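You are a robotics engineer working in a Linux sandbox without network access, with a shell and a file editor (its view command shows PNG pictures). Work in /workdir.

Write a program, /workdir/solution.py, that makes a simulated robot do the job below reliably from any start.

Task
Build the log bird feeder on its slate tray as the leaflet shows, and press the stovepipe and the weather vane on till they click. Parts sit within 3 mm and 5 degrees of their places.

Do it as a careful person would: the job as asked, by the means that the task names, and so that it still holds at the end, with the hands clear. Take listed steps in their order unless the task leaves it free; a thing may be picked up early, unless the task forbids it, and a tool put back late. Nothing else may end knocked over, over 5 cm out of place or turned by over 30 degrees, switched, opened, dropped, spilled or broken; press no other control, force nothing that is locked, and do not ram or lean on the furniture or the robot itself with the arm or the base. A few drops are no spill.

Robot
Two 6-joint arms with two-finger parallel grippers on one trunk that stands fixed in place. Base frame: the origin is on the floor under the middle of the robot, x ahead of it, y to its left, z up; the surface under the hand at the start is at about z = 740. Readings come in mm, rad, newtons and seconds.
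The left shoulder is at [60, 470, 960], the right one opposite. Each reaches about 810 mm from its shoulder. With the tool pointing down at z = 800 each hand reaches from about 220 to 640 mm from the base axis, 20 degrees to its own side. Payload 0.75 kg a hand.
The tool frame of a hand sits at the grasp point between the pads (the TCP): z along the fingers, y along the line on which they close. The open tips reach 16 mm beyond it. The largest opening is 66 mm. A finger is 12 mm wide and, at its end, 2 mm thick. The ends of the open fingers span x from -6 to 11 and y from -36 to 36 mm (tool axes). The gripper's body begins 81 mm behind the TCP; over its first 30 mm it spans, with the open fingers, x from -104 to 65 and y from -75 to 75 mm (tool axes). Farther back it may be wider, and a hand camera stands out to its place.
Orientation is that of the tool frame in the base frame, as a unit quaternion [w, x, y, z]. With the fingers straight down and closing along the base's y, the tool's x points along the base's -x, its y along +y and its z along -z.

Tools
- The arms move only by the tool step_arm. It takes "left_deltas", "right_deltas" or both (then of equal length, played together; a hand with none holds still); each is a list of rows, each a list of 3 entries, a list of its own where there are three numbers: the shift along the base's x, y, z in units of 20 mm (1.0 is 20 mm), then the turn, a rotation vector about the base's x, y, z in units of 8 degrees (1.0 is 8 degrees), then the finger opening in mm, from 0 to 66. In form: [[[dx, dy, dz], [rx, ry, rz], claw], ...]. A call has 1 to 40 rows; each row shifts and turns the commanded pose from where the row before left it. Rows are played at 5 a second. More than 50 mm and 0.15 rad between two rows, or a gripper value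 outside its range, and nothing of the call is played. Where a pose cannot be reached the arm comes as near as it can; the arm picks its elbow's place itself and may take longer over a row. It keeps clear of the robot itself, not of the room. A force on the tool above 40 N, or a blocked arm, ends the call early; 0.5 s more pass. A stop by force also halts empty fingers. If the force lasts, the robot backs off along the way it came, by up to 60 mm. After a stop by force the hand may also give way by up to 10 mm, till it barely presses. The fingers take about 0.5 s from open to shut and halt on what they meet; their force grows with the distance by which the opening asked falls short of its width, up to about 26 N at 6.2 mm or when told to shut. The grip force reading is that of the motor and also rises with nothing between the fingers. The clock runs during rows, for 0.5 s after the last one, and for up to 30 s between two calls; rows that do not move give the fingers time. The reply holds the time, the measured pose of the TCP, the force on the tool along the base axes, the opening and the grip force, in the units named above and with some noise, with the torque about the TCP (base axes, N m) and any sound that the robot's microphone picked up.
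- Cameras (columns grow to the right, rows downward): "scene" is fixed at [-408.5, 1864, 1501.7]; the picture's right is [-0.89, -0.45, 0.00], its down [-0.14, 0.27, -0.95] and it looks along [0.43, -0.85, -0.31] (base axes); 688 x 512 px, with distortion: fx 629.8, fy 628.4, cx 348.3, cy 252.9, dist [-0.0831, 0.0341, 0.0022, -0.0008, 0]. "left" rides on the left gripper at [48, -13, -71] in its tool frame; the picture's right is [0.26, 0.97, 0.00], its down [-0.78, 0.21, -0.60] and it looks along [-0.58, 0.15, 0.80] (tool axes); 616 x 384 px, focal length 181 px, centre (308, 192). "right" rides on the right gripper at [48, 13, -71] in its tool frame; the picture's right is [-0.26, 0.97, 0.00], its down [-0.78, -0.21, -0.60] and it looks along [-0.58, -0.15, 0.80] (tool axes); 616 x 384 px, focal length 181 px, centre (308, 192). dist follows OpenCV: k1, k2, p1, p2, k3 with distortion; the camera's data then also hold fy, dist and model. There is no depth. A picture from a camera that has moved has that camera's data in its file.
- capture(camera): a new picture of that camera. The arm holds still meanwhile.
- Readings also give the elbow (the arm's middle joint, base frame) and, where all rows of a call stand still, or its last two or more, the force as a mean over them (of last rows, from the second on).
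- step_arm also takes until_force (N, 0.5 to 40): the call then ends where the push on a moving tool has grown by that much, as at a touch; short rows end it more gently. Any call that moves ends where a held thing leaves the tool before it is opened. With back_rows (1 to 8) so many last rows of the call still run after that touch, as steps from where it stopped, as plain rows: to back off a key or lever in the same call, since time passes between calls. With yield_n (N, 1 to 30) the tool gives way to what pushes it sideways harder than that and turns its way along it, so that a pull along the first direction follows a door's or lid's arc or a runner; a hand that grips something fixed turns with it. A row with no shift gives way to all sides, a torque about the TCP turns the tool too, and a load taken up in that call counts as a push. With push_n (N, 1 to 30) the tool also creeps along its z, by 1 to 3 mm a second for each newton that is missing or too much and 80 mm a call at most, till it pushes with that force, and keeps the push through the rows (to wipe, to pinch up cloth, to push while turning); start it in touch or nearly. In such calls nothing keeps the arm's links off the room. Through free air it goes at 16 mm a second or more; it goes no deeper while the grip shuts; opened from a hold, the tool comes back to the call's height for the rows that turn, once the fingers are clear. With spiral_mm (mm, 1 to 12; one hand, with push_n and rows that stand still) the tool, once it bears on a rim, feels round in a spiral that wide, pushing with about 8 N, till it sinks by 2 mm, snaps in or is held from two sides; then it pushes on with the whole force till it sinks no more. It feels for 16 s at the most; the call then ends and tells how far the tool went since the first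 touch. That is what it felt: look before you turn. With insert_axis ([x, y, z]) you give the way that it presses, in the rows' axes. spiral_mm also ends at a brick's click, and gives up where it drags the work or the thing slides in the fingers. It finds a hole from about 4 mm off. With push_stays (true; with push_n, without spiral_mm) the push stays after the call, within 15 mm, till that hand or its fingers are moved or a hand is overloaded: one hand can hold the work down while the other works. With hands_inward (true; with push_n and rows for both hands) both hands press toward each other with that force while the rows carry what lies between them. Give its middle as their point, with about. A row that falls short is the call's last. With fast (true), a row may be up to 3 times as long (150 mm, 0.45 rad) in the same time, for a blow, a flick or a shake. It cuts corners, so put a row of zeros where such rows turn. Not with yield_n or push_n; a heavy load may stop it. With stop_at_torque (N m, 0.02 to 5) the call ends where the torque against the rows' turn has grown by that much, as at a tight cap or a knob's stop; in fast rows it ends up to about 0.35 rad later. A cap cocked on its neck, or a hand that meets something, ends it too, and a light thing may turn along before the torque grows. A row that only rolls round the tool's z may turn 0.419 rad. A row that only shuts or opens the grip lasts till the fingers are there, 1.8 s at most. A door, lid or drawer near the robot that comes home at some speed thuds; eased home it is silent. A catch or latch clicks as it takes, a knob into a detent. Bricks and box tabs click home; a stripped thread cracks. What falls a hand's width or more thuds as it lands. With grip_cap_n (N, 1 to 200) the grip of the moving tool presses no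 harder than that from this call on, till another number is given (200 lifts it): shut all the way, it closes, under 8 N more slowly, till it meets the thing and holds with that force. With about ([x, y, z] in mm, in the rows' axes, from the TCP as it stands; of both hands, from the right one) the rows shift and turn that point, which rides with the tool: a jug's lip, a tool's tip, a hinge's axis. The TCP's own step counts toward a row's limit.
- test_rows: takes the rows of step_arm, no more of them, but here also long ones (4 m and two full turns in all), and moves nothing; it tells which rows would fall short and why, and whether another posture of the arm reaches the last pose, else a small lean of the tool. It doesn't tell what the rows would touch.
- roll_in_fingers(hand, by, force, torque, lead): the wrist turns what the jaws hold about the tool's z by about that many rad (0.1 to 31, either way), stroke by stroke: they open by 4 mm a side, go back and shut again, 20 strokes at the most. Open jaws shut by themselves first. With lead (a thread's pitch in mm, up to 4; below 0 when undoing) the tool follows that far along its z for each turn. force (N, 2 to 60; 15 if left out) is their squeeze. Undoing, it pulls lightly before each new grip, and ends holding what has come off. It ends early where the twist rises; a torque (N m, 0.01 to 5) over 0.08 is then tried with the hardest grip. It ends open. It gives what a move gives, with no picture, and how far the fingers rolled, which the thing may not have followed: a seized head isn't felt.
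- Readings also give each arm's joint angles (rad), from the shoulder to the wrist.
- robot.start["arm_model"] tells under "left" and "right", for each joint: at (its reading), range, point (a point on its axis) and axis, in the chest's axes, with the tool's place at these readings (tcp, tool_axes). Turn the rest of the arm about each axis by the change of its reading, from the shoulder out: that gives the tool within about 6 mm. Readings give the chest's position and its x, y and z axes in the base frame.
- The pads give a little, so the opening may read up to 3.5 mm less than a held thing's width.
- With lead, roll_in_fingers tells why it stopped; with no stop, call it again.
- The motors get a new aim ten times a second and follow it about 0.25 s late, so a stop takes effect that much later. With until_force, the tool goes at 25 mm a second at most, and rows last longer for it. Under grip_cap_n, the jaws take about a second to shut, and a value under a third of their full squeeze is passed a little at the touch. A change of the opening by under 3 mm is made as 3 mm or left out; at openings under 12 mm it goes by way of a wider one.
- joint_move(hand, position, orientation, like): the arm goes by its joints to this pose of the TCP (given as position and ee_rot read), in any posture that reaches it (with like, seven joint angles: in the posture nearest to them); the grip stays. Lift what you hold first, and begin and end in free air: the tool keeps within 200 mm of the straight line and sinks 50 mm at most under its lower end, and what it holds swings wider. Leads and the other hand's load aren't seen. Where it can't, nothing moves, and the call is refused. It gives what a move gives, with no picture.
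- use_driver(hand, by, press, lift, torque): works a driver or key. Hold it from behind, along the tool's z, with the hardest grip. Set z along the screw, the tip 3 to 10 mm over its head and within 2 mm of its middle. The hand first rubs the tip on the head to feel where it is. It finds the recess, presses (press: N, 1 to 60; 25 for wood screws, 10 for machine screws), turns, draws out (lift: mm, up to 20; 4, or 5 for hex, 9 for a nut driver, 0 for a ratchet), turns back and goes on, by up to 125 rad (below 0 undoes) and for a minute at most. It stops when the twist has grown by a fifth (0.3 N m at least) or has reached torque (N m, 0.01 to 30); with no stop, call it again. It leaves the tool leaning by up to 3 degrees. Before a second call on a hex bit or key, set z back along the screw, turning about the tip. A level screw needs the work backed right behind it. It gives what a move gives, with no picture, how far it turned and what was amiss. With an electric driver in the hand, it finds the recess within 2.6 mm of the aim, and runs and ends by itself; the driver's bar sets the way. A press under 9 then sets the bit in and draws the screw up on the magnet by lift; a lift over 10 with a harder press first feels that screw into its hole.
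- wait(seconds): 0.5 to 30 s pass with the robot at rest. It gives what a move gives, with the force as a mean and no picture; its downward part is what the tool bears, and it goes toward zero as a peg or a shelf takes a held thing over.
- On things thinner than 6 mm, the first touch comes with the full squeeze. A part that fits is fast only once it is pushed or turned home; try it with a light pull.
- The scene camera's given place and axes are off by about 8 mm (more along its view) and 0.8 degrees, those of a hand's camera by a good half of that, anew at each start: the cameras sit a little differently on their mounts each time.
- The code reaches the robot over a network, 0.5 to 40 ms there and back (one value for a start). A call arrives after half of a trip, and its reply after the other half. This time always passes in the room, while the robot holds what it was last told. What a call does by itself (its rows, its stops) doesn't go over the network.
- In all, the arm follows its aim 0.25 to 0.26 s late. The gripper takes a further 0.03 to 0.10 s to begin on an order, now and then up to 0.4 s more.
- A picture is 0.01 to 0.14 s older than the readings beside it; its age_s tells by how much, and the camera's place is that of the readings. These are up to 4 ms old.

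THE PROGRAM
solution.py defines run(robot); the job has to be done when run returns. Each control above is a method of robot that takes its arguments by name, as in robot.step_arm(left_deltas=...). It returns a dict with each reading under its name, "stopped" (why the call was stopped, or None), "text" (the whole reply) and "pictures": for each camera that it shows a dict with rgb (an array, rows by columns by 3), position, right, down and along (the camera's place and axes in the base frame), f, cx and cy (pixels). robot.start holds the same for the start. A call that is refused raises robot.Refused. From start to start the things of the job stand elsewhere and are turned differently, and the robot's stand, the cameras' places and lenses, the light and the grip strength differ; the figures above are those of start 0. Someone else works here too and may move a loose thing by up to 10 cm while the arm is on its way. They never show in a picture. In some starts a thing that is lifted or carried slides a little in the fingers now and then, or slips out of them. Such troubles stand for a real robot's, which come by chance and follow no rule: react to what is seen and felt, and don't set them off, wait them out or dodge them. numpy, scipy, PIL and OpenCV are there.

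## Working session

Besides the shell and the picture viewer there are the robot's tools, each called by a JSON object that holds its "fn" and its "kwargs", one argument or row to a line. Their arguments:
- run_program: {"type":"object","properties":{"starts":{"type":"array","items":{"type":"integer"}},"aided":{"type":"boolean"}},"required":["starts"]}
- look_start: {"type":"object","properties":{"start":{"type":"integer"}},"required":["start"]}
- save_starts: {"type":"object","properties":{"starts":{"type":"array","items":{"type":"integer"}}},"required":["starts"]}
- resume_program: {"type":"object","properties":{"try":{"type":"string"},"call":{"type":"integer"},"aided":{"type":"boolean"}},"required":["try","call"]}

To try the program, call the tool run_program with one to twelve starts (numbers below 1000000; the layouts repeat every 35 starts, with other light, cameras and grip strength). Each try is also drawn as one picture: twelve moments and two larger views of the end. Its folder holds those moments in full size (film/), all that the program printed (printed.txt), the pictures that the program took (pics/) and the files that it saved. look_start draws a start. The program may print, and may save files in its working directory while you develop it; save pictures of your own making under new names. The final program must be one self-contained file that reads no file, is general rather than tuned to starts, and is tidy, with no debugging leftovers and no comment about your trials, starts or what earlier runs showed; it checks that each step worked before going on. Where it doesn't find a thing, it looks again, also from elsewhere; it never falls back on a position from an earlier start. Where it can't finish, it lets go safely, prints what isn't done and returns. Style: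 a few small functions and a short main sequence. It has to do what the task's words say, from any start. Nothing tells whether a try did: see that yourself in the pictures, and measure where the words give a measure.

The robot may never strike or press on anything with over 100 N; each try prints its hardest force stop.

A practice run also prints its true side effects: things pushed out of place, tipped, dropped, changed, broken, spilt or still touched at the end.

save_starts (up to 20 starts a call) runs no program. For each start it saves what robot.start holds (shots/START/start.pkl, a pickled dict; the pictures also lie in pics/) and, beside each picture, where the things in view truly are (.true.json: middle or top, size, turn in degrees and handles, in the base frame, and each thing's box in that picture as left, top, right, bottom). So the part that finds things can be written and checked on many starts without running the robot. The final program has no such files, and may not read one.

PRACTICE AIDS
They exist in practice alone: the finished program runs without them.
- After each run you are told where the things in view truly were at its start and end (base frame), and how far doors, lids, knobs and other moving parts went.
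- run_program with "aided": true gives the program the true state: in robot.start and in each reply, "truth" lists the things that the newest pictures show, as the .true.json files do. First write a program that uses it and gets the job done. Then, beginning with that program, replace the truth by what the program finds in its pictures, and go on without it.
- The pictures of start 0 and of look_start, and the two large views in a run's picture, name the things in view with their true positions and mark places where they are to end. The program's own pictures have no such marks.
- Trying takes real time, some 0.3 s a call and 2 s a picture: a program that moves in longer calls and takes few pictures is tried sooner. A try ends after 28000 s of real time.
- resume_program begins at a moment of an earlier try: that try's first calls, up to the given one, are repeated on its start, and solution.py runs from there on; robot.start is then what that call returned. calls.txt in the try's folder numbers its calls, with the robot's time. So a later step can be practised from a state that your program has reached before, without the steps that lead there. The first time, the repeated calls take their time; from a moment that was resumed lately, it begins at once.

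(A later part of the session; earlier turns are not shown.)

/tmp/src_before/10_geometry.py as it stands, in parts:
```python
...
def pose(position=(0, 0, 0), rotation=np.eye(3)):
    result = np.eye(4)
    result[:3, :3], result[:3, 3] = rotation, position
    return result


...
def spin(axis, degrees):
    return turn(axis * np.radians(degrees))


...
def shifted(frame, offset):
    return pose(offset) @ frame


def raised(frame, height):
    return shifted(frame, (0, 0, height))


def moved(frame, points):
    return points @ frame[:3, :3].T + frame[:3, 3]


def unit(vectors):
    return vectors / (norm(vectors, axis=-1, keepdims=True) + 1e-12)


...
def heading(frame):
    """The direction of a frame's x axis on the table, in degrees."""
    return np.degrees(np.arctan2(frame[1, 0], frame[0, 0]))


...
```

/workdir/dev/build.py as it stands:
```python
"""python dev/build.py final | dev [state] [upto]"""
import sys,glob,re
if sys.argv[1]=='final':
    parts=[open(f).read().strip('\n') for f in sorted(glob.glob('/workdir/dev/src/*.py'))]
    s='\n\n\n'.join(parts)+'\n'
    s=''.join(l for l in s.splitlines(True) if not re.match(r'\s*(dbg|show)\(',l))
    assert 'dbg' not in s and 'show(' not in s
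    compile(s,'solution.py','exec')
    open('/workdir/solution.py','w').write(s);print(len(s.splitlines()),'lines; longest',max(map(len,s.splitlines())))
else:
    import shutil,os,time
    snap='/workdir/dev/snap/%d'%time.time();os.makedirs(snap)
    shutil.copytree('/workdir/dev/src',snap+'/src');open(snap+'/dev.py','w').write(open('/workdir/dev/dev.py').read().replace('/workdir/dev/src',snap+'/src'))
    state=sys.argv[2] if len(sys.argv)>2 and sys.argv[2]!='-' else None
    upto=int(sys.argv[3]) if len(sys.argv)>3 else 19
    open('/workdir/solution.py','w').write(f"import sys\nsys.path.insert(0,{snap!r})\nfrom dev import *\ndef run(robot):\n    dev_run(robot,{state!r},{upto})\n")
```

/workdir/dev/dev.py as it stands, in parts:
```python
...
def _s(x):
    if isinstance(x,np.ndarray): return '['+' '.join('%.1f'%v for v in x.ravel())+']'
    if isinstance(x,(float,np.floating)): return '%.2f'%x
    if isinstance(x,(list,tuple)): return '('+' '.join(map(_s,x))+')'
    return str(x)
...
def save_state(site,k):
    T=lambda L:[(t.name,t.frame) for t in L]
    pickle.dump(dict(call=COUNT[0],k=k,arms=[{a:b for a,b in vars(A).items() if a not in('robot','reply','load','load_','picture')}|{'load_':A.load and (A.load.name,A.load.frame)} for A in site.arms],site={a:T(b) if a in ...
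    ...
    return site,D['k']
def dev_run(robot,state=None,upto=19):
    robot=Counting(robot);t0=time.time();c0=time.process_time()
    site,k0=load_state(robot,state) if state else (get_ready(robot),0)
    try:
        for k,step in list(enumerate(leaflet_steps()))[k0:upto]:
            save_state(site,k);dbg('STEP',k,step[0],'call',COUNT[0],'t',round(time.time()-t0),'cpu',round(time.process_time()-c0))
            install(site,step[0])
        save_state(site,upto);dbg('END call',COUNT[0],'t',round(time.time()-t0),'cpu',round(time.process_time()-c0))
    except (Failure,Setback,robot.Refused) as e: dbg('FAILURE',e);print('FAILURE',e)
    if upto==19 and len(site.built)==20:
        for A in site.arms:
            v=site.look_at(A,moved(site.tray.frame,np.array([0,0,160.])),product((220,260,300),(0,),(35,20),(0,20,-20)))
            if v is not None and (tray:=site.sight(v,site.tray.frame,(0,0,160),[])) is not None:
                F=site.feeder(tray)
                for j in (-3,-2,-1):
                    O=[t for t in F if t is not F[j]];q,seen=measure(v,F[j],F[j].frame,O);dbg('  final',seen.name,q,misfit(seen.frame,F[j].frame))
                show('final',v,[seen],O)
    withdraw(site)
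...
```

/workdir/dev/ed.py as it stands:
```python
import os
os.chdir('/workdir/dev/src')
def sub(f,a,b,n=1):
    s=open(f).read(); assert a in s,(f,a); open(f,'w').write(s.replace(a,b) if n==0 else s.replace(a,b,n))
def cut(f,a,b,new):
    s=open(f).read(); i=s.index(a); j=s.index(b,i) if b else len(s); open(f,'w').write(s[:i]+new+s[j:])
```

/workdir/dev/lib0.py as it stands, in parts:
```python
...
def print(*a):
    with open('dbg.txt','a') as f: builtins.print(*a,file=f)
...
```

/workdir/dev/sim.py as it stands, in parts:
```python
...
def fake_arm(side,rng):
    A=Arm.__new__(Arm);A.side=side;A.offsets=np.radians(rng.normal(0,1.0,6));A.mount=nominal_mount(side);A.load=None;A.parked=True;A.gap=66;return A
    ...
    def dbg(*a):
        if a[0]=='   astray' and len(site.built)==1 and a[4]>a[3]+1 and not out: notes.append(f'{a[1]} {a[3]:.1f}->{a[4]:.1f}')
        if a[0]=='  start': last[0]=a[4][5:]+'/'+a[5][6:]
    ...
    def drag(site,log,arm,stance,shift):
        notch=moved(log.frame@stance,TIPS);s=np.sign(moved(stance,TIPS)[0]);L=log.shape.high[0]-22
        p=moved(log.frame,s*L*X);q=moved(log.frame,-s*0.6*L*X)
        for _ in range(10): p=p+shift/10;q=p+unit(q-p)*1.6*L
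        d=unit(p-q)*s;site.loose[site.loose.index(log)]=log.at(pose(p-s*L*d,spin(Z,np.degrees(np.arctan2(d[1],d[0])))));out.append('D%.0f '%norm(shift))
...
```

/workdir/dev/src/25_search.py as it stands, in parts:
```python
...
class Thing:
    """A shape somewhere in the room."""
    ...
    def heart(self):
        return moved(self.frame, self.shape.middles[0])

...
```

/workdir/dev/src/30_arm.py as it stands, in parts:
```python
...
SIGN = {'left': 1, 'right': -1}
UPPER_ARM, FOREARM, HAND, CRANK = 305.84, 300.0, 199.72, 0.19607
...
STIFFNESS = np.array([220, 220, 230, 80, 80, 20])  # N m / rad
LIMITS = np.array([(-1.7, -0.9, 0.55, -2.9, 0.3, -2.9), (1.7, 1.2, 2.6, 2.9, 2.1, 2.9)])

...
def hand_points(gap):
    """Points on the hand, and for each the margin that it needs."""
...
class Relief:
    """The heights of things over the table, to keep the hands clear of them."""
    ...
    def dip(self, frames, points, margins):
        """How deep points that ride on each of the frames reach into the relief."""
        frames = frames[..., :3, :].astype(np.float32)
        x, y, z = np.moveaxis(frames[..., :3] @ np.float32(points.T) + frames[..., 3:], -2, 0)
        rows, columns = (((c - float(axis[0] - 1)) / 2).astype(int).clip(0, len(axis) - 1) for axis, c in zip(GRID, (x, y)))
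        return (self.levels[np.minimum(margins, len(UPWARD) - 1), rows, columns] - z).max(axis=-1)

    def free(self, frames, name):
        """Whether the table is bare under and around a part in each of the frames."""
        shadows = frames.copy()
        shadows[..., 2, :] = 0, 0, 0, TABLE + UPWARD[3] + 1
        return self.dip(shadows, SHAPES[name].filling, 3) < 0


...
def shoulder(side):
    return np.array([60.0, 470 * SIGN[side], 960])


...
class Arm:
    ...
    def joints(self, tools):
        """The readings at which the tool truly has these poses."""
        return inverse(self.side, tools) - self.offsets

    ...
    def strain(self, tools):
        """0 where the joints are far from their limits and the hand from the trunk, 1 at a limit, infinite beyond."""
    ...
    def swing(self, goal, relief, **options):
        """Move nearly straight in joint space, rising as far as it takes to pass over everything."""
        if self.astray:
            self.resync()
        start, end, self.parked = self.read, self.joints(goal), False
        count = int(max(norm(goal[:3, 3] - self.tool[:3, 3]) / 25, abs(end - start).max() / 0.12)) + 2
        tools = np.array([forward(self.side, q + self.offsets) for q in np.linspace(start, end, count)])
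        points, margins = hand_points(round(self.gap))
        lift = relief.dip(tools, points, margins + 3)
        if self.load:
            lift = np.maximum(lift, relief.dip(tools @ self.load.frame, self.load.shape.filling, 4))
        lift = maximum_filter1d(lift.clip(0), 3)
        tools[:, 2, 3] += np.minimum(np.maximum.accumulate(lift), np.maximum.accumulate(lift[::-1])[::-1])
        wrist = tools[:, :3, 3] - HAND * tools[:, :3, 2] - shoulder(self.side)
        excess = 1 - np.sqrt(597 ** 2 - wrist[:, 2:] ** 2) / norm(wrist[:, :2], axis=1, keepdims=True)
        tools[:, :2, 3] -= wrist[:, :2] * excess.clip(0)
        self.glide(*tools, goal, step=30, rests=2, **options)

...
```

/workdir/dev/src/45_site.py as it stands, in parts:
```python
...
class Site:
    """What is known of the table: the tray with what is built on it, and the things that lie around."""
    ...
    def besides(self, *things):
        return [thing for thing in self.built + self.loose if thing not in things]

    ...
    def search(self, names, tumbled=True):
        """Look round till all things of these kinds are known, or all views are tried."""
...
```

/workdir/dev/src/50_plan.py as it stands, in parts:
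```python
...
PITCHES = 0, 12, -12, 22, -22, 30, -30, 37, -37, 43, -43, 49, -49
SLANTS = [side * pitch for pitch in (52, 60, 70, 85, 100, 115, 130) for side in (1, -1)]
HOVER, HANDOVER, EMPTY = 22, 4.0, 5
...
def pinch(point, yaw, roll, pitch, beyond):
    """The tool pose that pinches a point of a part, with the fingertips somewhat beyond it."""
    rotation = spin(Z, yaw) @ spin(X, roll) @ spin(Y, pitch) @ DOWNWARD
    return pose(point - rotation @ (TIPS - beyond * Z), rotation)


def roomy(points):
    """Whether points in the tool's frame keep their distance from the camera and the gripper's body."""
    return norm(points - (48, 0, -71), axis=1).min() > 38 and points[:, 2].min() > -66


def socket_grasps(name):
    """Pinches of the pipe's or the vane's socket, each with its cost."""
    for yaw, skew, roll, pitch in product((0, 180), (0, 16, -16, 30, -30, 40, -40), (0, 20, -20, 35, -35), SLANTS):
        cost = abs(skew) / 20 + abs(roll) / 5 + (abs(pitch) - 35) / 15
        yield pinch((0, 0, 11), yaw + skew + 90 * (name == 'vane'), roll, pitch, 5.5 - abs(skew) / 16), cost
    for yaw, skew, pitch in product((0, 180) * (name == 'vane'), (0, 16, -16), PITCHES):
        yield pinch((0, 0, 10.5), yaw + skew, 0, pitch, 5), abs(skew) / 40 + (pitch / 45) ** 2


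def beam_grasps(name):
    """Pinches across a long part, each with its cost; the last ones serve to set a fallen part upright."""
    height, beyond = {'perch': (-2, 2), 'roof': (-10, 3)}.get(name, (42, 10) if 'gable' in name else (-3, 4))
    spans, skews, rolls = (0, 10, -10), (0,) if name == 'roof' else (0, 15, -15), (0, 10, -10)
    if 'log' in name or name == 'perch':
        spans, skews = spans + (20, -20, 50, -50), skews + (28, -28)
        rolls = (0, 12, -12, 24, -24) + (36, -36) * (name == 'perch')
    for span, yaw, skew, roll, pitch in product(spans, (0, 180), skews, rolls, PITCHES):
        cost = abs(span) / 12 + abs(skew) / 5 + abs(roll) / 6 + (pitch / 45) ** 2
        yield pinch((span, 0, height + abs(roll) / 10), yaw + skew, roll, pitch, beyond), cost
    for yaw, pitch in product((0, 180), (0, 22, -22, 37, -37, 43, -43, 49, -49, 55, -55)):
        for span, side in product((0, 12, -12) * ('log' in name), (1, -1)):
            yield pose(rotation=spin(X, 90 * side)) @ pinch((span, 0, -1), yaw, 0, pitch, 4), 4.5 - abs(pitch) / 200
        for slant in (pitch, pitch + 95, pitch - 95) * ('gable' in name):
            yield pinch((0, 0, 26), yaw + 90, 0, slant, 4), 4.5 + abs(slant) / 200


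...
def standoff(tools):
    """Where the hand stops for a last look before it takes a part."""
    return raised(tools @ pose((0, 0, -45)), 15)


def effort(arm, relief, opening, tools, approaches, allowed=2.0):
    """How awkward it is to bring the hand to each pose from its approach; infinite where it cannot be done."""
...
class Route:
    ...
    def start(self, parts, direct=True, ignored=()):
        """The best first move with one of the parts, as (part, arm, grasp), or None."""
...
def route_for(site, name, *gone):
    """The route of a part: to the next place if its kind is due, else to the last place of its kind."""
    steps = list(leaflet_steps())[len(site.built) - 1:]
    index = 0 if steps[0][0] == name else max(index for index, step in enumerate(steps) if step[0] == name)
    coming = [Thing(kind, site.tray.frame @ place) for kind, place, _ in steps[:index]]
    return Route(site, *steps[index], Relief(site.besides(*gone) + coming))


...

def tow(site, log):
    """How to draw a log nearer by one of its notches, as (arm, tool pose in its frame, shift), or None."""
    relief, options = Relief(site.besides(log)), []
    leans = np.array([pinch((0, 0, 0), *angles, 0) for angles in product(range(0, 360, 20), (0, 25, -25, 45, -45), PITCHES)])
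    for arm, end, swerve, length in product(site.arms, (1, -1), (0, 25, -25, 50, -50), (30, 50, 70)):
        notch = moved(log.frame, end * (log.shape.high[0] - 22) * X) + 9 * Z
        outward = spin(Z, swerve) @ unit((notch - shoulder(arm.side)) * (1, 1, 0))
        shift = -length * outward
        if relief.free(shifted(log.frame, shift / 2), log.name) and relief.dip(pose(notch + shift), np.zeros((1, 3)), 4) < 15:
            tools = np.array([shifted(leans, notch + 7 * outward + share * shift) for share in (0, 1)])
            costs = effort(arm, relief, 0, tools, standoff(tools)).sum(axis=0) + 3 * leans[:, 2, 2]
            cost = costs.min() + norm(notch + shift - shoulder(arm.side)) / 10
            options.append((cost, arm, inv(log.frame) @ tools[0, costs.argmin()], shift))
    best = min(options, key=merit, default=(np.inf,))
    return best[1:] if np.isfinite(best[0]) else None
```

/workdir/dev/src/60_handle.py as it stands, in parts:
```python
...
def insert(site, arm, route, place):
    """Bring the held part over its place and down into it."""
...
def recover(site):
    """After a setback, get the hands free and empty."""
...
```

```bash
cd /workdir/dev; cat > e_.py <<'E'
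from ed import *
sub('30_arm.py',"(-1.7, -0.9, 0.55,","(-1.7, -0.9, 0.4,")
sub('30_arm.py',"597 ** 2","601 ** 2")
E
python e_.py; cd ..; cat > /tmp/t33.py <<'E'
import sys; sys.path.insert(0,'/workdir/dev')
sys.argv=['x','0']
from sim import *
rng=np.random.default_rng([20,0])
L=[Thing(*t) for t in pickle.load(open(f'/workdir/dev/layout20.pkl','rb'))]
site=Site([fake_arm(s,rng) for s in SIGN],L[0].frame);site.loose=L[1:]
v=[t for t in L if t.name=='pipe'][0];print(v.frame)
R=Relief([site.tray]+[t for t in L if t.name=='leaflet']);P,M=hand_points(30);rows=[]
for yaw, skew, roll, pitch in product((0, 180), (0,8,-8, 16, -16, 24,-24,30, -30,40,-40), (0, 20, -20, 35, -35,45,-45), [s*p for p in (40,45,52,60,70,85,100,115,122,130,135,140) for s in (1,-1)]):
  g=pinch((0, 0, 11), yaw + skew , roll, pitch, 5.5 - abs(skew) / 16);t=v.frame@g
  if t[2,2]>-.3: continue
  for arm in site.arms:
    s=max(arm.strain(t),arm.strain(standoff(t)))
    if np.isfinite(s): rows.append((R.dip(t,P,M),R.dip(standoff(t),P,M),Relief.dip(R,t,P[M==0],0),s,arm.side,yaw,skew,roll,pitch,roomy(moved(inv(g),v.shape.filling)),t[2,1]))
rows=[r for r in rows if max(r[:2])<6];rows.sort(key=lambda r:abs(r[6])/20+abs(r[7])/5)
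for r in rows[:30]: print(dev._s(r))
E
OMP_NUM_THREADS=1 python /tmp/t33.py;  OMP_NUM_THREADS=1 python dev/sim.py 0 20 1; OMP_NUM_THREADS=1 python dev/sim.py 1 20 33
```

```text
[[ -0.11   0.47  -0.88 680.72]
 [ -0.06  -0.88  -0.47 -81.39]
 [ -0.99   0.     0.12 749.24]
 [  0.     0.     0.     1.  ]]
20  30s D70 p p l l s s l l s s l l s[9.1/2.2]>s s[11.7/4.4] g r R FAIL unreachable pipe [667. -89. 751.] | 
 1  16s p p l l s s l l s s l l[10.6/4.1] s s[19.0/11.1]>s g r R I v[18.8/5.3]>v>v  | 
20  40s p p l l s s l l s s l l s[9.7/4.1]>s FAIL unreachable short log [650.  39. 752.] | 
33  16s p p l l s s l l s s l l s[12.0/5.9]>s s[11.9/4.9] g r R I v[27.6/8.3]>v>v  | 
```

```bash
cd /workdir; sed -i 's/^rows=\[r for r in rows if max.*/rows.sort(key=lambda r:max(r[:2]))/' /tmp/t33.py; OMP_NUM_THREADS=1 python /tmp/t33.py | head -24
```

```text
[[ -0.11   0.47  -0.88 680.72]
 [ -0.06  -0.88  -0.47 -81.39]
 [ -0.99   0.     0.12 749.24]
 [  0.     0.     0.     1.  ]]
(16.64 -28.80 -0.82 [1.0] right 0 -24 0 -40 True -0.40)
```

```bash
cd /workdir; cat >> /tmp/t33.py <<'E'
print('----')
arm=site.arms[1]
for yaw,pitch in ((0,-45),(180,45),(0,-40),(180,40),(0,-52),(180,52)):
    t=v.frame@pinch((0,0,11),yaw,0,pitch,5.5);print(yaw,pitch,t[:3,2],t[:3,0],arm.joints(t),arm.strain(t),norm((t[:3,3]-HAND*t[:3,2]-shoulder('right'))),R.dip(t,P,M))
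E
OMP_NUM_THREADS=1 python /tmp/t33.py | tail -7
```

```text
----
0 -45 [ 0.54  0.29 -0.79] [0.7  0.37 0.62] [ 0.59  1.25  0.66 -0.11  0.61 -3.  ] inf 591.1105159304824 -5.291565
180 45 [ 0.54  0.29 -0.79] [-0.7  -0.37 -0.62] [ 0.59  1.29  0.56 -0.1   0.67  0.13] inf 597.0121434325071 -5.04541
0 -40 [ 0.6   0.32 -0.73] [0.65 0.34 0.68] [ 0.59  1.19  0.82 -0.17  0.42 -2.94] inf 578.5869287281107 2.8151245
180 40 [ 0.6   0.32 -0.73] [-0.65 -0.34 -0.68] [ 0.59  1.21  0.75 -0.15  0.46  0.18] inf 583.8665653460793 -5.011963
0 -52 [ 0.45  0.24 -0.86] [0.76 0.4  0.51] [ 0.59  1.44  0.21 -0.07  0.98 -3.04] inf 610.9053303257443 -5.394409
180 52 [ 0.45  0.24 -0.86] [-0.76 -0.4  -0.51] [ 0.59  1.43  0.21 -0.07  0.99  0.1 ] inf 617.5357872119738 -5.1884155
```

```bash
cd /workdir/dev; cat > e_.py <<'E'
from ed import *
sub('30_arm.py',"(-1.7, -0.9, 0.4,","(-1.7, -0.9, 0.5,")
sub('30_arm.py',"(1.7, 1.2, 2.6","(1.7, 1.21, 2.6")
sub('30_arm.py',"601 ** 2","597 ** 2")
sub('50_plan.py',"for pitch in (52, 60, 70, 85, 100, 115, 130)","for pitch in (36, 42, 52, 60, 70, 85, 100, 115, 130, 138)")
sub('50_plan.py',"(abs(pitch) - 35) / 15","(abs(pitch) - 35) / 15 + 6 * (abs(pitch) < 50)")
E
python e_.py; cd ..; for s in 0 1 2; do OMP_NUM_THREADS=1 python dev/sim.py $s 20 33; done
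```

```text
20  18s D70 p p l l s s l l s s l l s[8.9/2.2]>s s[11.6/4.4] g r R>R I[20.0/10.9] v>v  | 
33  16s p p l l s s l l s s l l s[12.1/5.9]>s s[11.9/4.9] g r R I v[27.3/8.3]>v>v  | 
20  28s p p l l s s l l s s l l s[9.6/4.1]>s FAIL unreachable short log [650.  39. 752.] | 
33  16s p p l l s s l l s s l l s[11.7/4.2]>s s[11.5/5.9]>s g r R I v[27.3/8.3]>v>v  | 
20  28s p p l l s s l l s s l l s[9.6/4.1]>s FAIL unreachable short log [650.  39. 752.] | 
33  16s p p l l s s l l s s l l s[11.6/4.2]>s s[11.4/5.9]>s g r R I v[27.9/8.3]>v>v  | 
```

```bash
cd /workdir; cat > /tmp/t20.py <<'E'
import sys; sys.path.insert(0,'/workdir/dev')
sys.argv=['x','0']
from sim import *
for seed in (0,1,2,3):
  rng=np.random.default_rng([20,seed]);L=[Thing(*t) for t in pickle.load(open(f'/workdir/dev/layout20.pkl','rb'))]
  site=Site([fake_arm(s,rng) for s in SIGN],L[0].frame);site.loose=L[1:]
  log=min(site.loose,key=lambda t:norm(t.heart[:2]-(650,39)))
  P,M=hand_points(0);arm=site.arms[0];print(np.degrees(arm.offsets))
  A=list(product(range(0, 360, 10), (0,15,-15, 25, -25,35,-35, 45, -45), PITCHES));leans = np.array([pinch((0, 0, 0), *angles, 0) for angles in A])
  notch = moved(log.frame, (log.shape.high[0] - 22) * X) + 9 * Z;out=unit((notch-shoulder('left'))*(1,1,0));R=Relief(site.besides(log))
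  for far in (7,3,0):
    t=shifted(leans,notch+far*out);ok=np.isfinite(arm.strain(t))&np.isfinite(arm.strain(standoff(t)))
    d=np.where(ok,R.dip(t,P,M),999);i=d.argmin();pts=moved(t[i],P);dd=[R.dip(pose(p),np.zeros((1,3)),m) for p,m in zip(pts,M)];j=np.argmax(dd)
    print(seed,far,ok.sum(),(d<2).sum(),d.min(),A[i],P[j],pts[j],[round(float(np.where(d<2,R.dip(shifted(t,-30*spin(Z,s)@out),P,M),999).min())) for s in (0,25,-25,50,-50,75,-75)])
E
OMP_NUM_THREADS=1 python /tmp/t20.py
```

```text
[-0.36  1.2   1.4   0.32  0.41 -0.49]
0 7 148 4 -13.917419 (330, -15, -43) [ 66. -16. -66.] [578.4  107.88 781.92] [10, 22, 7, 66, 5, 31, -18]
0 3 199 7 -11.465759 (340, -25, -37) [ 66.  16. -66.] [584.33 127.49 779.47] [-2, 42, -1, 60, -2, 21, -18]
0 0 230 7 -11.625244 (310, 15, -37) [ 66. -32. -66.] [572.88 121.7  779.63] [-2, 29, -1, 24, -2, 14, -18]
[ 0.24 -0.8  -0.73 -0.17  0.13  0.08]
1 7 91 0 6.6434937 (330, -25, -49) [  28.  -76. -112.] [553.72  87.29 852.5 ] [999, 999, 999, 999, 999, 999, 999]
1 3 126 4 -11.1171875 (290, 35, -30) [ 28. -76. -74.] [551.66  96.45 771.12] [9, 42, 6, 71, 5, 25, -18]
1 0 164 2 -9.776367 (330, -15, -43) [ 66.   0. -66.] [580.28 125.11 777.78] [11, 62, 7, 63, 1, 24, -18]
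[-1.16 -1.02  0.9   1.78  0.46  1.  ]
2 7 79 0 6.6434937 (330, -25, -49) [  28.  -76. -112.] [553.72  87.29 852.5 ] [999, 999, 999, 999, 999, 999, 999]
2 3 122 3 -11.1171875 (290, 35, -30) [ 28. -76. -74.] [551.66  96.45 771.12] [9, 55, 7, 71, 5, 25, -18]
2 0 148 1 -9.776367 (330, -15, -43) [ 66.   0. -66.] [580.28 125.11 777.78] [11, 67, 7, 71, 7, 25, -18]
[-0.24  0.77  0.71 -0.7   0.55 -1.91]
3 7 135 4 -13.917419 (330, -15, -43) [ 66. -16. -66.] [578.4  107.88 781.92] [10, 22, 7, 66, 5, 31, -18]
3 3 184 6 -11.1171875 (290, 35, -30) [ 28. -76. -74.] [551.66  96.45 771.12] [-2, 42, -1, 63, -1, 21, -18]
3 0 219 7 -11.625244 (310, 15, -37) [ 66. -32. -66.] [572.88 121.7  779.63] [-2, 29, -1, 24, -2, 14, -18]
```

```bash
cd /workdir/dev; cat > e_.py <<'E'
from ed import *
cut('50_plan.py','def tow(site',None,'''def tow(site, log):
    """How to draw a log nearer by one of its notches, as (arm, tool pose in its frame, shift), or None."""
    relief, options = Relief(site.besides(log)), []
    leans = np.array([pinch((0, 0, 0), *angles, 0) for angles in product(range(0, 360, 10), range(-45, 46, 10), PITCHES)])
    for arm, end in product(site.arms, (1, -1)):
        notch = moved(log.frame, end * (log.shape.high[0] - 22) * X) + 9 * Z
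        outward = unit((notch - shoulder(arm.side)) * (1, 1, 0))
        tools = shifted(leans, notch + 4 * outward)
        costs = effort(arm, relief, 0, tools, standoff(tools)) + 3 * leans[:, 2, 2]
        tools, costs = tools[np.argsort(costs)[:40]], np.sort(costs)[:40]
        for swerve, length in product(range(-75, 76, 25), (30, 50, 70)):
            shift = -length * spin(Z, swerve) @ outward
            if relief.free(shifted(log.frame, shift / 2), log.name) and relief.dip(pose(notch + shift), np.zeros((1, 3)), 4) < 15:
                way = np.array([shifted(tools, share * shift) for share in (0.3, 0.6, 1)])
                totals = costs + effort(arm, relief, 0, way, raised(way, 50)).max(axis=0) + norm(notch + shift - shoulder(arm.side)) / 10
                options.append((totals.min(), arm, inv(log.frame) @ tools[totals.argmin()], shift))
    best = min(options, key=merit, default=(np.inf,))
    return best[1:] if np.isfinite(best[0]) else None
''')
sub('../build.py',"""dev_run(robot,{state!r},{upto})""","""dev_run(robot,{state!r},{upto},{sys.argv[4] if len(sys.argv)>4 else None!r})""")
sub('../build.py',"    state=sys.argv[2]","    shutil.copy('/workdir/dev/hooks.py',snap)\n    state=sys.argv[2]")
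sub('../dev.py',"def dev_run(robot,state=None,upto=19):","def dev_run(robot,state=None,upto=19,hook=None):")
sub('../dev.py',"""    try:
        for k,step in""","""    try:
        if hook:
            save_state(site,k0);exec(open(os.path.dirname(__file__)+'/hooks.py').read(),globals());globals()[hook](site)
        for k,step in""")
E
python e_.py; cat > hooks.py <<'E'
def far(site):
    "tow the farthest log till it can be taken, then take it and set it down"
    R=lambda t:min(norm((t.heart-shoulder(s))[:2]) for s in SIGN)
    for n in range(6):
        try:
            site.search({t.name for t in site.lost})
            log=max((t for t in site.loose if 'log' in t.name),key=R)
            move=route_for(site,log.name,log).start([log],direct=False)
            dbg('FAR',log.name,log.heart,heading(log.frame),R(log),bool(move))
            if n and move: break
            pull=tow(site,log)
            if not pull: dbg('no tow');break
            drag(site,log,*pull)
        except Setback as s:
            dbg('SETBACK',s);recover(site)
E
cd ..; for s in 0 1 2; do OMP_NUM_THREADS=1 python dev/sim.py $s 20 10; done
```

```text
20  21s D70 p p l l s s l l s s l l s[8.9/2.2]>s s[10.3/2.6]>s g r R>R I[20.0/10.9] v>v  | 
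10  19s p p[9.4/2.1]>p l l s s l l s s l D70 l s s g r R I v>v  | 
20  20s D70 D70 p p l l s s l l s s l l s[9.6/4.1]>s s[16.5/10.0] g r R>R I[20.0/10.9] v>v  | 
10  16s p p[10.1/4.1]>p l l s s l l s s l l[21.9/14.7]>l s s g r R I v>v  | 
20  20s D70 D70 p p l l s s l l s s l l s[9.6/4.1]>s s[16.6/10.0] g r R>R I[16.4/7.3] v>v  | 
10  18s p p[9.4/2.1]>p l l s s l l s s l D70 l s s g r R I v>v  | 
```

```bash
cd /workdir/dev; cat > e_.py <<'E'
from ed import *
sub('50_plan.py',"""        yield pinch((span, 0, height + abs(roll) / 10), yaw + skew, roll, pitch, beyond), cost
""","""        if cost < 9.5 or 'log' not in name:
            yield pinch((span, 0, height + abs(roll) / 10), yaw + skew, roll, pitch, beyond), cost
""")
E
python e_.py; cd ..; OMP_NUM_THREADS=1 python dev/sim.py 1; python dev/build.py dev - 0 far
```

```text
 0  16s p g>p[10.2/3.3]>p l l s s l l s s l l s s g r R I v>v  | 
 1  15s D70 p p l l s s l l s s l l[10.3/4.1] s s[9.7/4.2]>s g r R I v[18.8/5.3]>v>v  | 
 2   9s p p l l s s l l s s l l s s g r R I v[14.9/3.1]>v>v  | 
 3  13s p p>p l>l l s s l l s s l l s s[11.5/4.4]>s g r R I v>v  | 
 5  10s p p[8.5/4.0] l l s s l l s s l l s s g r R I v>v  | 
 7  15s p p>p l l s s l l s s l l s>s s[10.1/4.1]>s g r R I v[8.8/1.9]>v  | 
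10  13s p p[10.1/4.1]>p l l s s l l s s l D70 l s s g r R I v>v  | 
11  12s p p[16.3/8.3]>p l l s s l l s s l l s s[9.1/4.0] g r R I v[13.8/1.7]>v>v  | 
13  12s p p l l s s l l s s l l s s g>g>g r R I v>v  | 
15  26s p p l>l l[9.3/1.5]>l s s l>l l>l s s l>l l>l s>s s[11.9/4.9]>s g r R I v[13.8/3.3]>v>v  | 
16  17s p p[9.1/4.1]>p l l s s l l s>s s l l s>s s g r R I v[16.1/5.3]>v>v  | 
20  17s D70 D70 D70 p p l l s s l l s s l l s[9.6/4.1]>s s[13.6/7.2] g r R>R I[20.0/10.9] v>v  | 
21  14s p p>p l l s s l l s s l l s s[8.9/4.1] g>g r R>R I v[9.8/1.9]>v  | 
26  18s p p[9.5/4.4]>p l l s s l l s>s s l l s>s D70 s g r R I[11.0/4.3]>I v>v  | 
28  11s p p[11.3/4.8]>p l l s s l l s s l l[9.4/2.7] s s g r R>R I v[8.3/1.9]>v  | 
30   8s p p l l s s l l s s l l s s g r R I v[8.8/1.9]>v  | 
33  13s p p l l s s l l s s l l s[11.7/4.2]>s s[11.5/5.9]>s g r R I v[27.3/8.3]>v>v  | 
```

{"fn": "run_program", "kwargs": {
  "starts": [20,10,26,1]
}}

```text
start 20: the program ran to its end; ended at 324 s after 129 calls; force stops 0; side effects: none; picture: runs/034_start20/film.png
truly, at the start (base frame, mm): birch perch middle [341.0, 32.0, 746.0], turned 73.0 degrees; birch perch middle [393.0, 33.0, 746.0], turned -95.0 degrees; long log middle [311.0, 430.0, 752.0], turned -97.0 degrees; long log middle [389.0, 398.0, 752.0], turned -86.0 degrees; short log middle [318.0, 171.0, 752.0], turned -91.0 degrees; short log middle [383.0, 248.0, 752.0], turned -97.0 degrees; long log middle [436.0, 458.0, 752.0], turned -93.0 degrees; long log middle [489.0, 426.0, 752.0], turned -96.0 degrees; short log middle [657.0, 226.0, 752.0], turned 83.0 degrees; short log middle [648.0, 38.0, 752.0], turned 62.0 degrees; long log middle [621.0, 459.0, 752.0], turned 27.0 degrees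; long log middle [703.0, 324.0, 752.0], turned -179.0 degrees; short log middle [458.0, 253.0, 752.0], turned -122.0 degrees; short log middle [583.0, 305.0, 752.0], turned -78.0 degrees; red gable middle [516.0, -188.0, 789.0], turned -89.0 degrees; green gable middle [580.0, -179.0, 789.0], turned -88.0 degrees
truly, at the end (base frame, mm): birch perch middle [341.0, 32.0, 746.0], turned 73.0 degrees; birch perch middle [393.0, 33.0, 746.0], turned -95.0 degrees; long log middle [311.0, 430.0, 752.0], turned -97.0 degrees; long log middle [389.0, 398.0, 752.0], turned -86.0 degrees; short log middle [318.0, 171.0, 752.0], turned -91.0 degrees; short log middle [383.0, 248.0, 752.0], turned -97.0 degrees; long log middle [436.0, 458.0, 752.0], turned -93.0 degrees; long log middle [489.0, 426.0, 752.0], turned -96.0 degrees; short log middle [657.0, 226.0, 752.0], turned 83.0 degrees; short log middle [655.0, 79.0, 752.0], turned 79.0 degrees; long log middle [621.0, 459.0, 752.0], turned 27.0 degrees; long log middle [703.0, 324.0, 752.0], turned -179.0 degrees; short log middle [458.0, 253.0, 752.0], turned -122.0 degrees; short log middle [583.0, 305.0, 752.0], turned -78.0 degrees; red gable middle [516.0, -188.0, 789.0], turned -89.0 degrees; green gable middle [580.0, -179.0, 789.0], turned -88.0 degrees

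start 10: the program ran to its end; ended at 423 s after 165 calls; force stops 0; side effects: none; picture: runs/034_start10/film.png
truly, at the start (base frame, mm): birch perch middle [311.0, -148.0, 746.0], turned 1.0 degrees; birch perch middle [586.0, -78.0, 746.0], turned 94.0 degrees; long log middle [253.0, 333.0, 752.0], turned -74.0 degrees; long log middle [322.0, 391.0, 752.0], turned -83.0 degrees; short log middle [286.0, -46.0, 752.0], turned 79.0 degrees; short log middle [341.0, 160.0, 752.0], turned 91.0 degrees; long log middle [502.0, 371.0, 752.0], turned -94.0 degrees; long log middle [389.0, 359.0, 752.0], turned -95.0 degrees; short log middle [294.0, 191.0, 752.0], turned -91.0 degrees; short log middle [397.0, 202.0, 752.0], turned -77.0 degrees; long log middle [559.0, 379.0, 752.0], turned 89.0 degrees; long log middle [763.0, 288.0, 752.0], turned 57.0 degrees; short log middle [465.0, 195.0, 752.0], turned -89.0 degrees; short log middle [587.0, 179.0, 752.0], turned -36.0 degrees; red gable middle [530.0, -227.0, 789.0], turned -85.0 degrees; green gable middle [630.0, -141.0, 789.0], turned -92.0 degrees
truly, at the end (base frame, mm): birch perch middle [311.0, -148.0, 746.0], turned 1.0 degrees; birch perch middle [586.0, -78.0, 746.0], turned 94.0 degrees; long log middle [253.0, 333.0, 752.0], turned -74.0 degrees; long log middle [322.0, 391.0, 752.0], turned -83.0 degrees; short log middle [286.0, -46.0, 752.0], turned 79.0 degrees; short log middle [341.0, 160.0, 752.0], turned 91.0 degrees; long log middle [502.0, 371.0, 752.0], turned -94.0 degrees; long log middle [389.0, 359.0, 752.0], turned -95.0 degrees; short log middle [294.0, 191.0, 752.0], turned -91.0 degrees; short log middle [397.0, 202.0, 752.0], turned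 -77.0 degrees; long log middle [559.0, 379.0, 752.0], turned 89.0 degrees; long log middle [741.0, 275.0, 753.0], turned 60.0 degrees; short log middle [465.0, 195.0, 752.0], turned -89.0 degrees; short log middle [587.0, 179.0, 752.0], turned -36.0 degrees; red gable middle [530.0, -227.0, 789.0], turned -85.0 degrees; green gable middle [630.0, -141.0, 789.0], turned -92.0 degrees

start 26: the program ran to its end; ended at 272 s after 99 calls; force stops 0; side effects: none; picture: runs/034_start26/film.png
truly, at the start (base frame, mm): birch perch middle [291.0, -111.0, 746.0], turned -54.0 degrees; birch perch middle [568.0, -76.0, 746.0], turned 82.0 degrees; long log middle [260.0, 345.0, 752.0], turned -71.0 degrees; long log middle [336.0, 413.0, 752.0], turned 86.0 degrees; short log middle [262.0, 86.0, 752.0], turned -77.0 degrees; short log middle [337.0, 150.0, 752.0], turned -97.0 degrees; long log middle [392.0, 389.0, 752.0], turned 85.0 degrees; long log middle [440.0, 332.0, 752.0], turned -92.0 degrees; short log middle [384.0, 155.0, 752.0], turned -89.0 degrees; short log middle [538.0, 138.0, 752.0], turned -123.0 degrees; long log middle [494.0, 287.0, 752.0], turned -90.0 degrees; long log middle [540.0, 355.0, 752.0], turned -92.0 degrees; short log middle [755.0, 335.0, 752.0], turned 75.0 degrees; short log middle [612.0, 141.0, 752.0], turned 92.0 degrees; red gable middle [432.0, -262.0, 789.0], turned -88.0 degrees; green gable middle [526.0, -314.0, 789.0], turned -114.0 degrees
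truly, at the end (base frame, mm): birch perch middle [291.0, -111.0, 746.0], turned -54.0 degrees; long log middle [336.0, 413.0, 752.0], turned 86.0 degrees; long log middle [392.0, 389.0, 752.0], turned 85.0 degrees; long log middle [440.0, 332.0, 752.0], turned -92.0 degrees; short log middle [538.0, 138.0, 752.0], turned -123.0 degrees; long log middle [494.0, 287.0, 752.0], turned -90.0 degrees; long log middle [540.0, 355.0, 752.0], turned -92.0 degrees; short log middle [750.0, 352.0, 753.0], turned 72.0 degrees; short log middle [612.0, 141.0, 752.0], turned 92.0 degrees; red gable middle [432.0, -262.0, 789.0], turned -88.0 degrees; green gable middle [526.0, -314.0, 789.0], turned -114.0 degrees; shingled roof middle [303.0, -315.0, 773.0], turned 77.0 degrees; stovepipe middle [683.0, -387.0, 751.0], turned -92.0 degrees; fish weather vane middle [443.0, -493.0, 748.0], turned 96.0 degrees

start 1: the program ran to its end; ended at 206 s after 77 calls; force stops 0; side effects: none; picture: runs/034_start1/film.png
truly, at the start (base frame, mm): birch perch middle [304.0, -19.0, 746.0], turned 81.0 degrees; birch perch middle [363.0, 27.0, 746.0], turned -98.0 degrees; long log middle [322.0, 413.0, 752.0], turned -92.0 degrees; long log middle [363.0, 368.0, 752.0], turned -91.0 degrees; short log middle [313.0, 170.0, 752.0], turned 69.0 degrees; short log middle [385.0, 188.0, 752.0], turned -83.0 degrees; long log middle [434.0, 352.0, 752.0], turned -79.0 degrees; long log middle [546.0, 338.0, 752.0], turned -74.0 degrees; short log middle [485.0, 204.0, 752.0], turned -89.0 degrees; short log middle [637.0, 48.0, 752.0], turned -117.0 degrees; long log middle [713.0, 271.0, 752.0], turned 84.0 degrees; long log middle [638.0, 418.0, 752.0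], turned 94.0 degrees; short log middle [565.0, 188.0, 752.0], turned 88.0 degrees; short log middle [618.0, 264.0, 752.0], turned -78.0 degrees; red gable middle [510.0, -197.0, 789.0], turned -88.0 degrees; green gable middle [580.0, -247.0, 789.0], turned -84.0 degrees
truly, at the end (base frame, mm): birch perch middle [304.0, -19.0, 746.0], turned 81.0 degrees; birch perch middle [363.0, 27.0, 746.0], turned -98.0 degrees; long log middle [322.0, 413.0, 752.0], turned -92.0 degrees; long log middle [363.0, 368.0, 752.0], turned -91.0 degrees; short log middle [313.0, 170.0, 752.0], turned 69.0 degrees; short log middle [385.0, 188.0, 752.0], turned -83.0 degrees; long log middle [434.0, 352.0, 752.0], turned -79.0 degrees; long log middle [546.0, 338.0, 752.0], turned -74.0 degrees; short log middle [485.0, 204.0, 752.0], turned -89.0 degrees; short log middle [643.0, 113.0, 752.0], turned -102.0 degrees; long log middle [713.0, 271.0, 752.0], turned 84.0 degrees; long log middle [638.0, 418.0, 752.0], turned 94.0 degrees; short log middle [565.0, 188.0, 752.0], turned 88.0 degrees; short log middle [618.0, 264.0, 752.0], turned -78.0 degrees; red gable middle [510.0, -197.0, 789.0], turned -88.0 degrees; green gable middle [580.0, -247.0, 789.0], turned -84.0 degrees
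```

```bash
cd /workdir; for s in 20 10 26 1; do echo == $s; grep -v "settle\|mounts" runs/034_start$s/dbg.txt | cut -c1-200 | tail -n +11; done; cat dev/sh.py dev/z.py
```

```text
== 20
   search vane 14 ((0.84 (596.00 -366.00)))
  start short log [647.9 37.5 751.1] left cost inf grasp 0.0 direct
FAR short log [647.9 37.5 751.1] 62.15 729.84 False
    look 0.99 [1.5 1.2 -0.1 -0.4 -0.2 0.5]
    dragged [22.3 66.3 0.0] [1.1 -0.5 5.4 -0.4 -0.3 -0.4]
   search short log 1 ((0.99 (672.00 100.00)))
  start short log [672.3 99.6 751.8] left cost inf grasp 0.0 direct
FAR short log [672.3 99.6 751.8] 63.26 715.65 False
    look 0.96 [1.4 0.9 -0.1 -0.3 -0.2 0.4]
    dragged [-29.9 1.8 0.0] [-0.3 -0.8 1.7 -0.2 -0.2 -0.2]
   search short log 1 ((0.80 (659.00 100.00)))
  start short log [659.0 100.3 753.8] left cost inf grasp 0.0 direct
FAR short log [659.0 100.3 753.8] 64.54 703.93 False
    look 0.74 [0.5 -1.1 -2.2 90.2 -0.2 -0.5]
SETBACK the short log has moved
  start short log [660.3 100.3 752.1] left cost inf grasp 0.0 direct
FAR short log [660.3 100.3 752.1] 64.10 705.00 False
    look 0.78 [-0.2 -1.0 0.6 0.2 -0.2 -0.3]
    dragged [-46.6 -18.1 0.0] [-0.1 -1.0 1.6 -0.2 0.0 -0.1]
   search short log 1 ((0.84 (644.00 81.00)) (0.25 (673.00 307.00)))
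  start short log [643.8 81.1 752.6] left cost inf grasp 0.0 direct
FAR short log [643.8 81.1 752.6] 78.63 701.47 False
    look 0.88 [-0.3 -0.9 -0.2 43.0 1.0 0.4]
SETBACK the short log has moved
  start short log [643.5 80.8 753.5] left cost inf grasp 0.0 direct
FAR short log [643.5 80.8 753.5] 79.38 701.42 False
    look 0.98 [0.9 -0.4 0.0 0.1 0.1 0.0]
    dragged [-42.8 25.8 0.0] [0.5 -0.4 2.3 -0.0 -0.3 -0.1]
END call 128 t 277 cpu 43
== 10
   search long log 14 ((0.34 (784.00 309.00)) (0.25 (197.00 -104.00)))
   search long log 14 ((0.92 (765.00 284.00)) (0.21 (342.00 -643.00)))
  start long log [765.2 284.5 753.2] left cost inf grasp 0.0 direct
FAR long log [765.2 284.5 753.2] 56.41 729.20 False
    look 0.92 [-1.0 -0.1 0.2 0.0 0.0 0.5]
    dragged [-69.5 -8.3 0.0] [1.2 -0.8 0.3 -0.2 -0.1 0.1]
   search long log 1 ((0.54 (765.00 288.00)))
  start long log [764.9 287.6 751.6] left cost inf grasp 0.0 direct
FAR long log [764.9 287.6 751.6] 58.37 728.09 False
    look 0.93 [-10.8 1.4 0.8 -0.3 0.1 0.0]
    dragged [-51.2 47.7 0.0] [2.0 -0.4 0.2 0.3 -0.4 -0.1]
   search long log 1 ((0.39 (758.00 298.00)))
   search long log 1 ((0.78 (751.00 289.00)))
  start long log [751.0 288.5 752.4] left cost inf grasp 0.0 direct
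FAR long log [751.0 288.5 752.4] 55.62 714.44 False
    look 0.82 [1.0 0.3 -0.3 128.0 0.3 1.0]
SETBACK the long log has moved
  start long log [751.3 289.5 753.6] left cost inf grasp 0.0 direct
FAR long log [751.3 289.5 753.6] 56.18 714.50 False
    look 0.97 [-0.1 -0.8 0.6 0.2 -0.1 -0.0]
    dragged [-69.5 -8.4 0.0] [1.3 -1.2 0.1 0.2 -0.1 -0.1]
   search long log 1 ((0.78 (748.00 284.00)))
  start long log [748.0 284.4 753.0] left cost inf grasp 0.0 direct
FAR long log [748.0 284.4 753.0] 58.25 712.58 False
    look 0.85 [0.1 -0.6 0.2 0.2 -0.1 -0.1]
    dragged [-69.6 -7.8 0.0] [2.9 -0.9 -0.1 0.4 -0.2 0.1]
   search long log 1 ((0.81 (749.00 280.00)))
  start long log [749.5 280.5 752.7] left cost inf grasp 0.0 direct
FAR long log [749.5 280.5 752.7] 60.47 715.03 False
    look 0.74 [-0.2 -0.1 -0.7 0.1 -0.3 -0.1]
    dragged [-69.6 -7.4 0.0] [4.2 -1.5 -1.6 0.4 -0.1 -0.2]
END call 164 t 342 cpu 39
== 26
  start short log [759.0 331.1 751.7] left cost inf grasp 0.0 direct
FAR short log [759.0 331.1 751.7] 74.53 712.67 False
    look 0.98 [1.1 -0.9 -2.0 -0.2 -0.2 0.0]
    dragged [-54.4 44.1 0.0] [-0.1 0.6 1.8 0.1 -0.3 -0.1]
   search short log 1 ((0.84 (751.00 339.00)) (0.21 (725.00 624.00)))
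  start short log [751.1 338.8 752.0] left cost inf grasp 0.0 direct
FAR short log [751.1 338.8 752.0] 71.55 703.44 False
    look 0.72 [-0.3 0.1 0.8 -90.0 -0.0 0.0]
SETBACK the short log has moved
  start short log [751.7 338.3 751.9] left cost inf grasp 0.0 direct
FAR short log [751.7 338.3 751.9] 71.55 704.17 False
    look 0.79 [0.1 0.1 0.1 121.1 -0.1 2.8]
SETBACK the short log has moved
  start short log [751.7 338.4 754.7] left cost inf grasp 0.0 direct
FAR short log [751.7 338.4 754.7] 72.61 704.13 False
    look 0.79 [0.3 -2.1 -0.0 0.1 0.3 -0.3]
    dragged [-68.6 -13.8 0.0] [-0.8 -1.4 1.8 -0.4 0.1 0.2]
   search short log 1 ((0.94 (762.00 334.00)))
  start short log [761.6 334.3 750.7] left cost inf grasp 0.0 direct
FAR short log [761.6 334.3 750.7] 70.47 714.58 False
    look 0.96 [0.8 -0.9 -1.0 -0.2 -0.2 -0.1]
    dragged [-54.6 43.8 0.0] [-0.2 0.7 1.0 0.3 -0.3 0.2]
   search short log 1 ((0.84 (755.00 348.00)))
  start short log [754.8 348.5 751.9] left cost inf grasp 0.0 direct
FAR short log [754.8 348.5 751.9] 71.18 705.38 False
    look 0.74 [-0.1 -0.4 0.7 33.7 -1.8 -1.9]
SETBACK the short log has moved
END call 98 t 232 cpu 33
== 1
  start short log [633.9 51.3 751.3] left cost inf grasp 0.0 direct
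FAR short log [633.9 51.3 751.3] 62.79 710.37 False
    look 0.97 [0.9 1.0 0.0 -0.1 -0.3 0.3]
    dragged [-8.2 69.5 0.0] [2.2 -1.3 4.9 -0.1 -0.5 -0.2]
   search short log 1 ((0.98 (640.00 116.00)) (0.21 (611.00 227.00)))
  start short log [639.7 116.4 751.4] left cost 10.5 grasp 4.1 staged
FAR short log [639.7 116.4 751.4] 78.23 679.05 True
END call 76 t 180 cpu 30
import sys,glob,cv2,numpy as np
run=glob.glob(f'/workdir/runs/{sys.argv[1]}')[0]
fs=[f for p in sys.argv[2:] for f in sorted(glob.glob(f'{run}/shown/*{p}*.jpg'))]
ims=[cv2.imread(f) for f in fs];c=2 if len(ims)<=6 else 3
if c==3: ims=[cv2.resize(i,None,fx=.8,fy=.8,interpolation=cv2.INTER_AREA) for i in ims]
while len(ims)%c: ims.append(ims[0]*0)
cv2.imwrite('/tmp/a.png',np.vstack([np.hstack(ims[i:i+c]) for i in range(0,len(ims),c)]))
import sys; sys.path.insert(0,'/workdir/dev')
from dev import *
def zoom(path,s=4,half=(80,60),overlay=True):
    v,T,O=load_shown(path);c=v.pixels(T[-1].heart)
    x0,y0=int(np.clip(c[0]-half[0],0,616-2*half[0])),int(np.clip(c[1]-half[1],0,384-2*half[1]))
    return draw(v,T if overlay else [],O,s=s,roi=(x0,y0,x0+2*half[0],y0+2*half[1]),gain=1.15,text=path[-18:-4])
if __name__=='__main__':
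    o=sys.argv[1]=='o'
    fs=[f for p in sys.argv[2:] for f in sorted(glob.glob('/workdir/runs/%s/shown/*%s*.pkl'%tuple(p.split(':'))))]
    sheet([zoom(f,s=2.4,half=(90,90),overlay=o) for f in fs],3)
```

```bash
cd /workdir; ls runs/034_start{10,26,20}/shown; python dev/z.py n 034_start10:pick 034_start26:pick
```

```text
runs/034_start10/shown:
0126_pick.jpg
0126_pick.pkl
0133_pick.jpg
0133_pick.pkl
0142_pick.jpg
0142_pick.pkl
0146_pick.jpg
0146_pick.pkl
0154_pick.jpg
0154_pick.pkl
0161_pick.jpg
0161_pick.pkl

runs/034_start20/shown:
0096_pick.jpg
0096_pick.pkl
0103_pick.jpg
0103_pick.pkl
0110_pick.jpg
0110_pick.pkl
0114_pick.jpg
0114_pick.pkl
0121_pick.jpg
0121_pick.pkl
0125_pick.jpg
0125_pick.pkl

runs/034_start26/shown:
0067_pick.jpg
0067_pick.pkl
0074_pick.jpg
0074_pick.pkl
0078_pick.jpg
0078_pick.pkl
0082_pick.jpg
0082_pick.pkl
0089_pick.jpg
0089_pick.pkl
0096_pick.jpg
0096_pick.pkl
```

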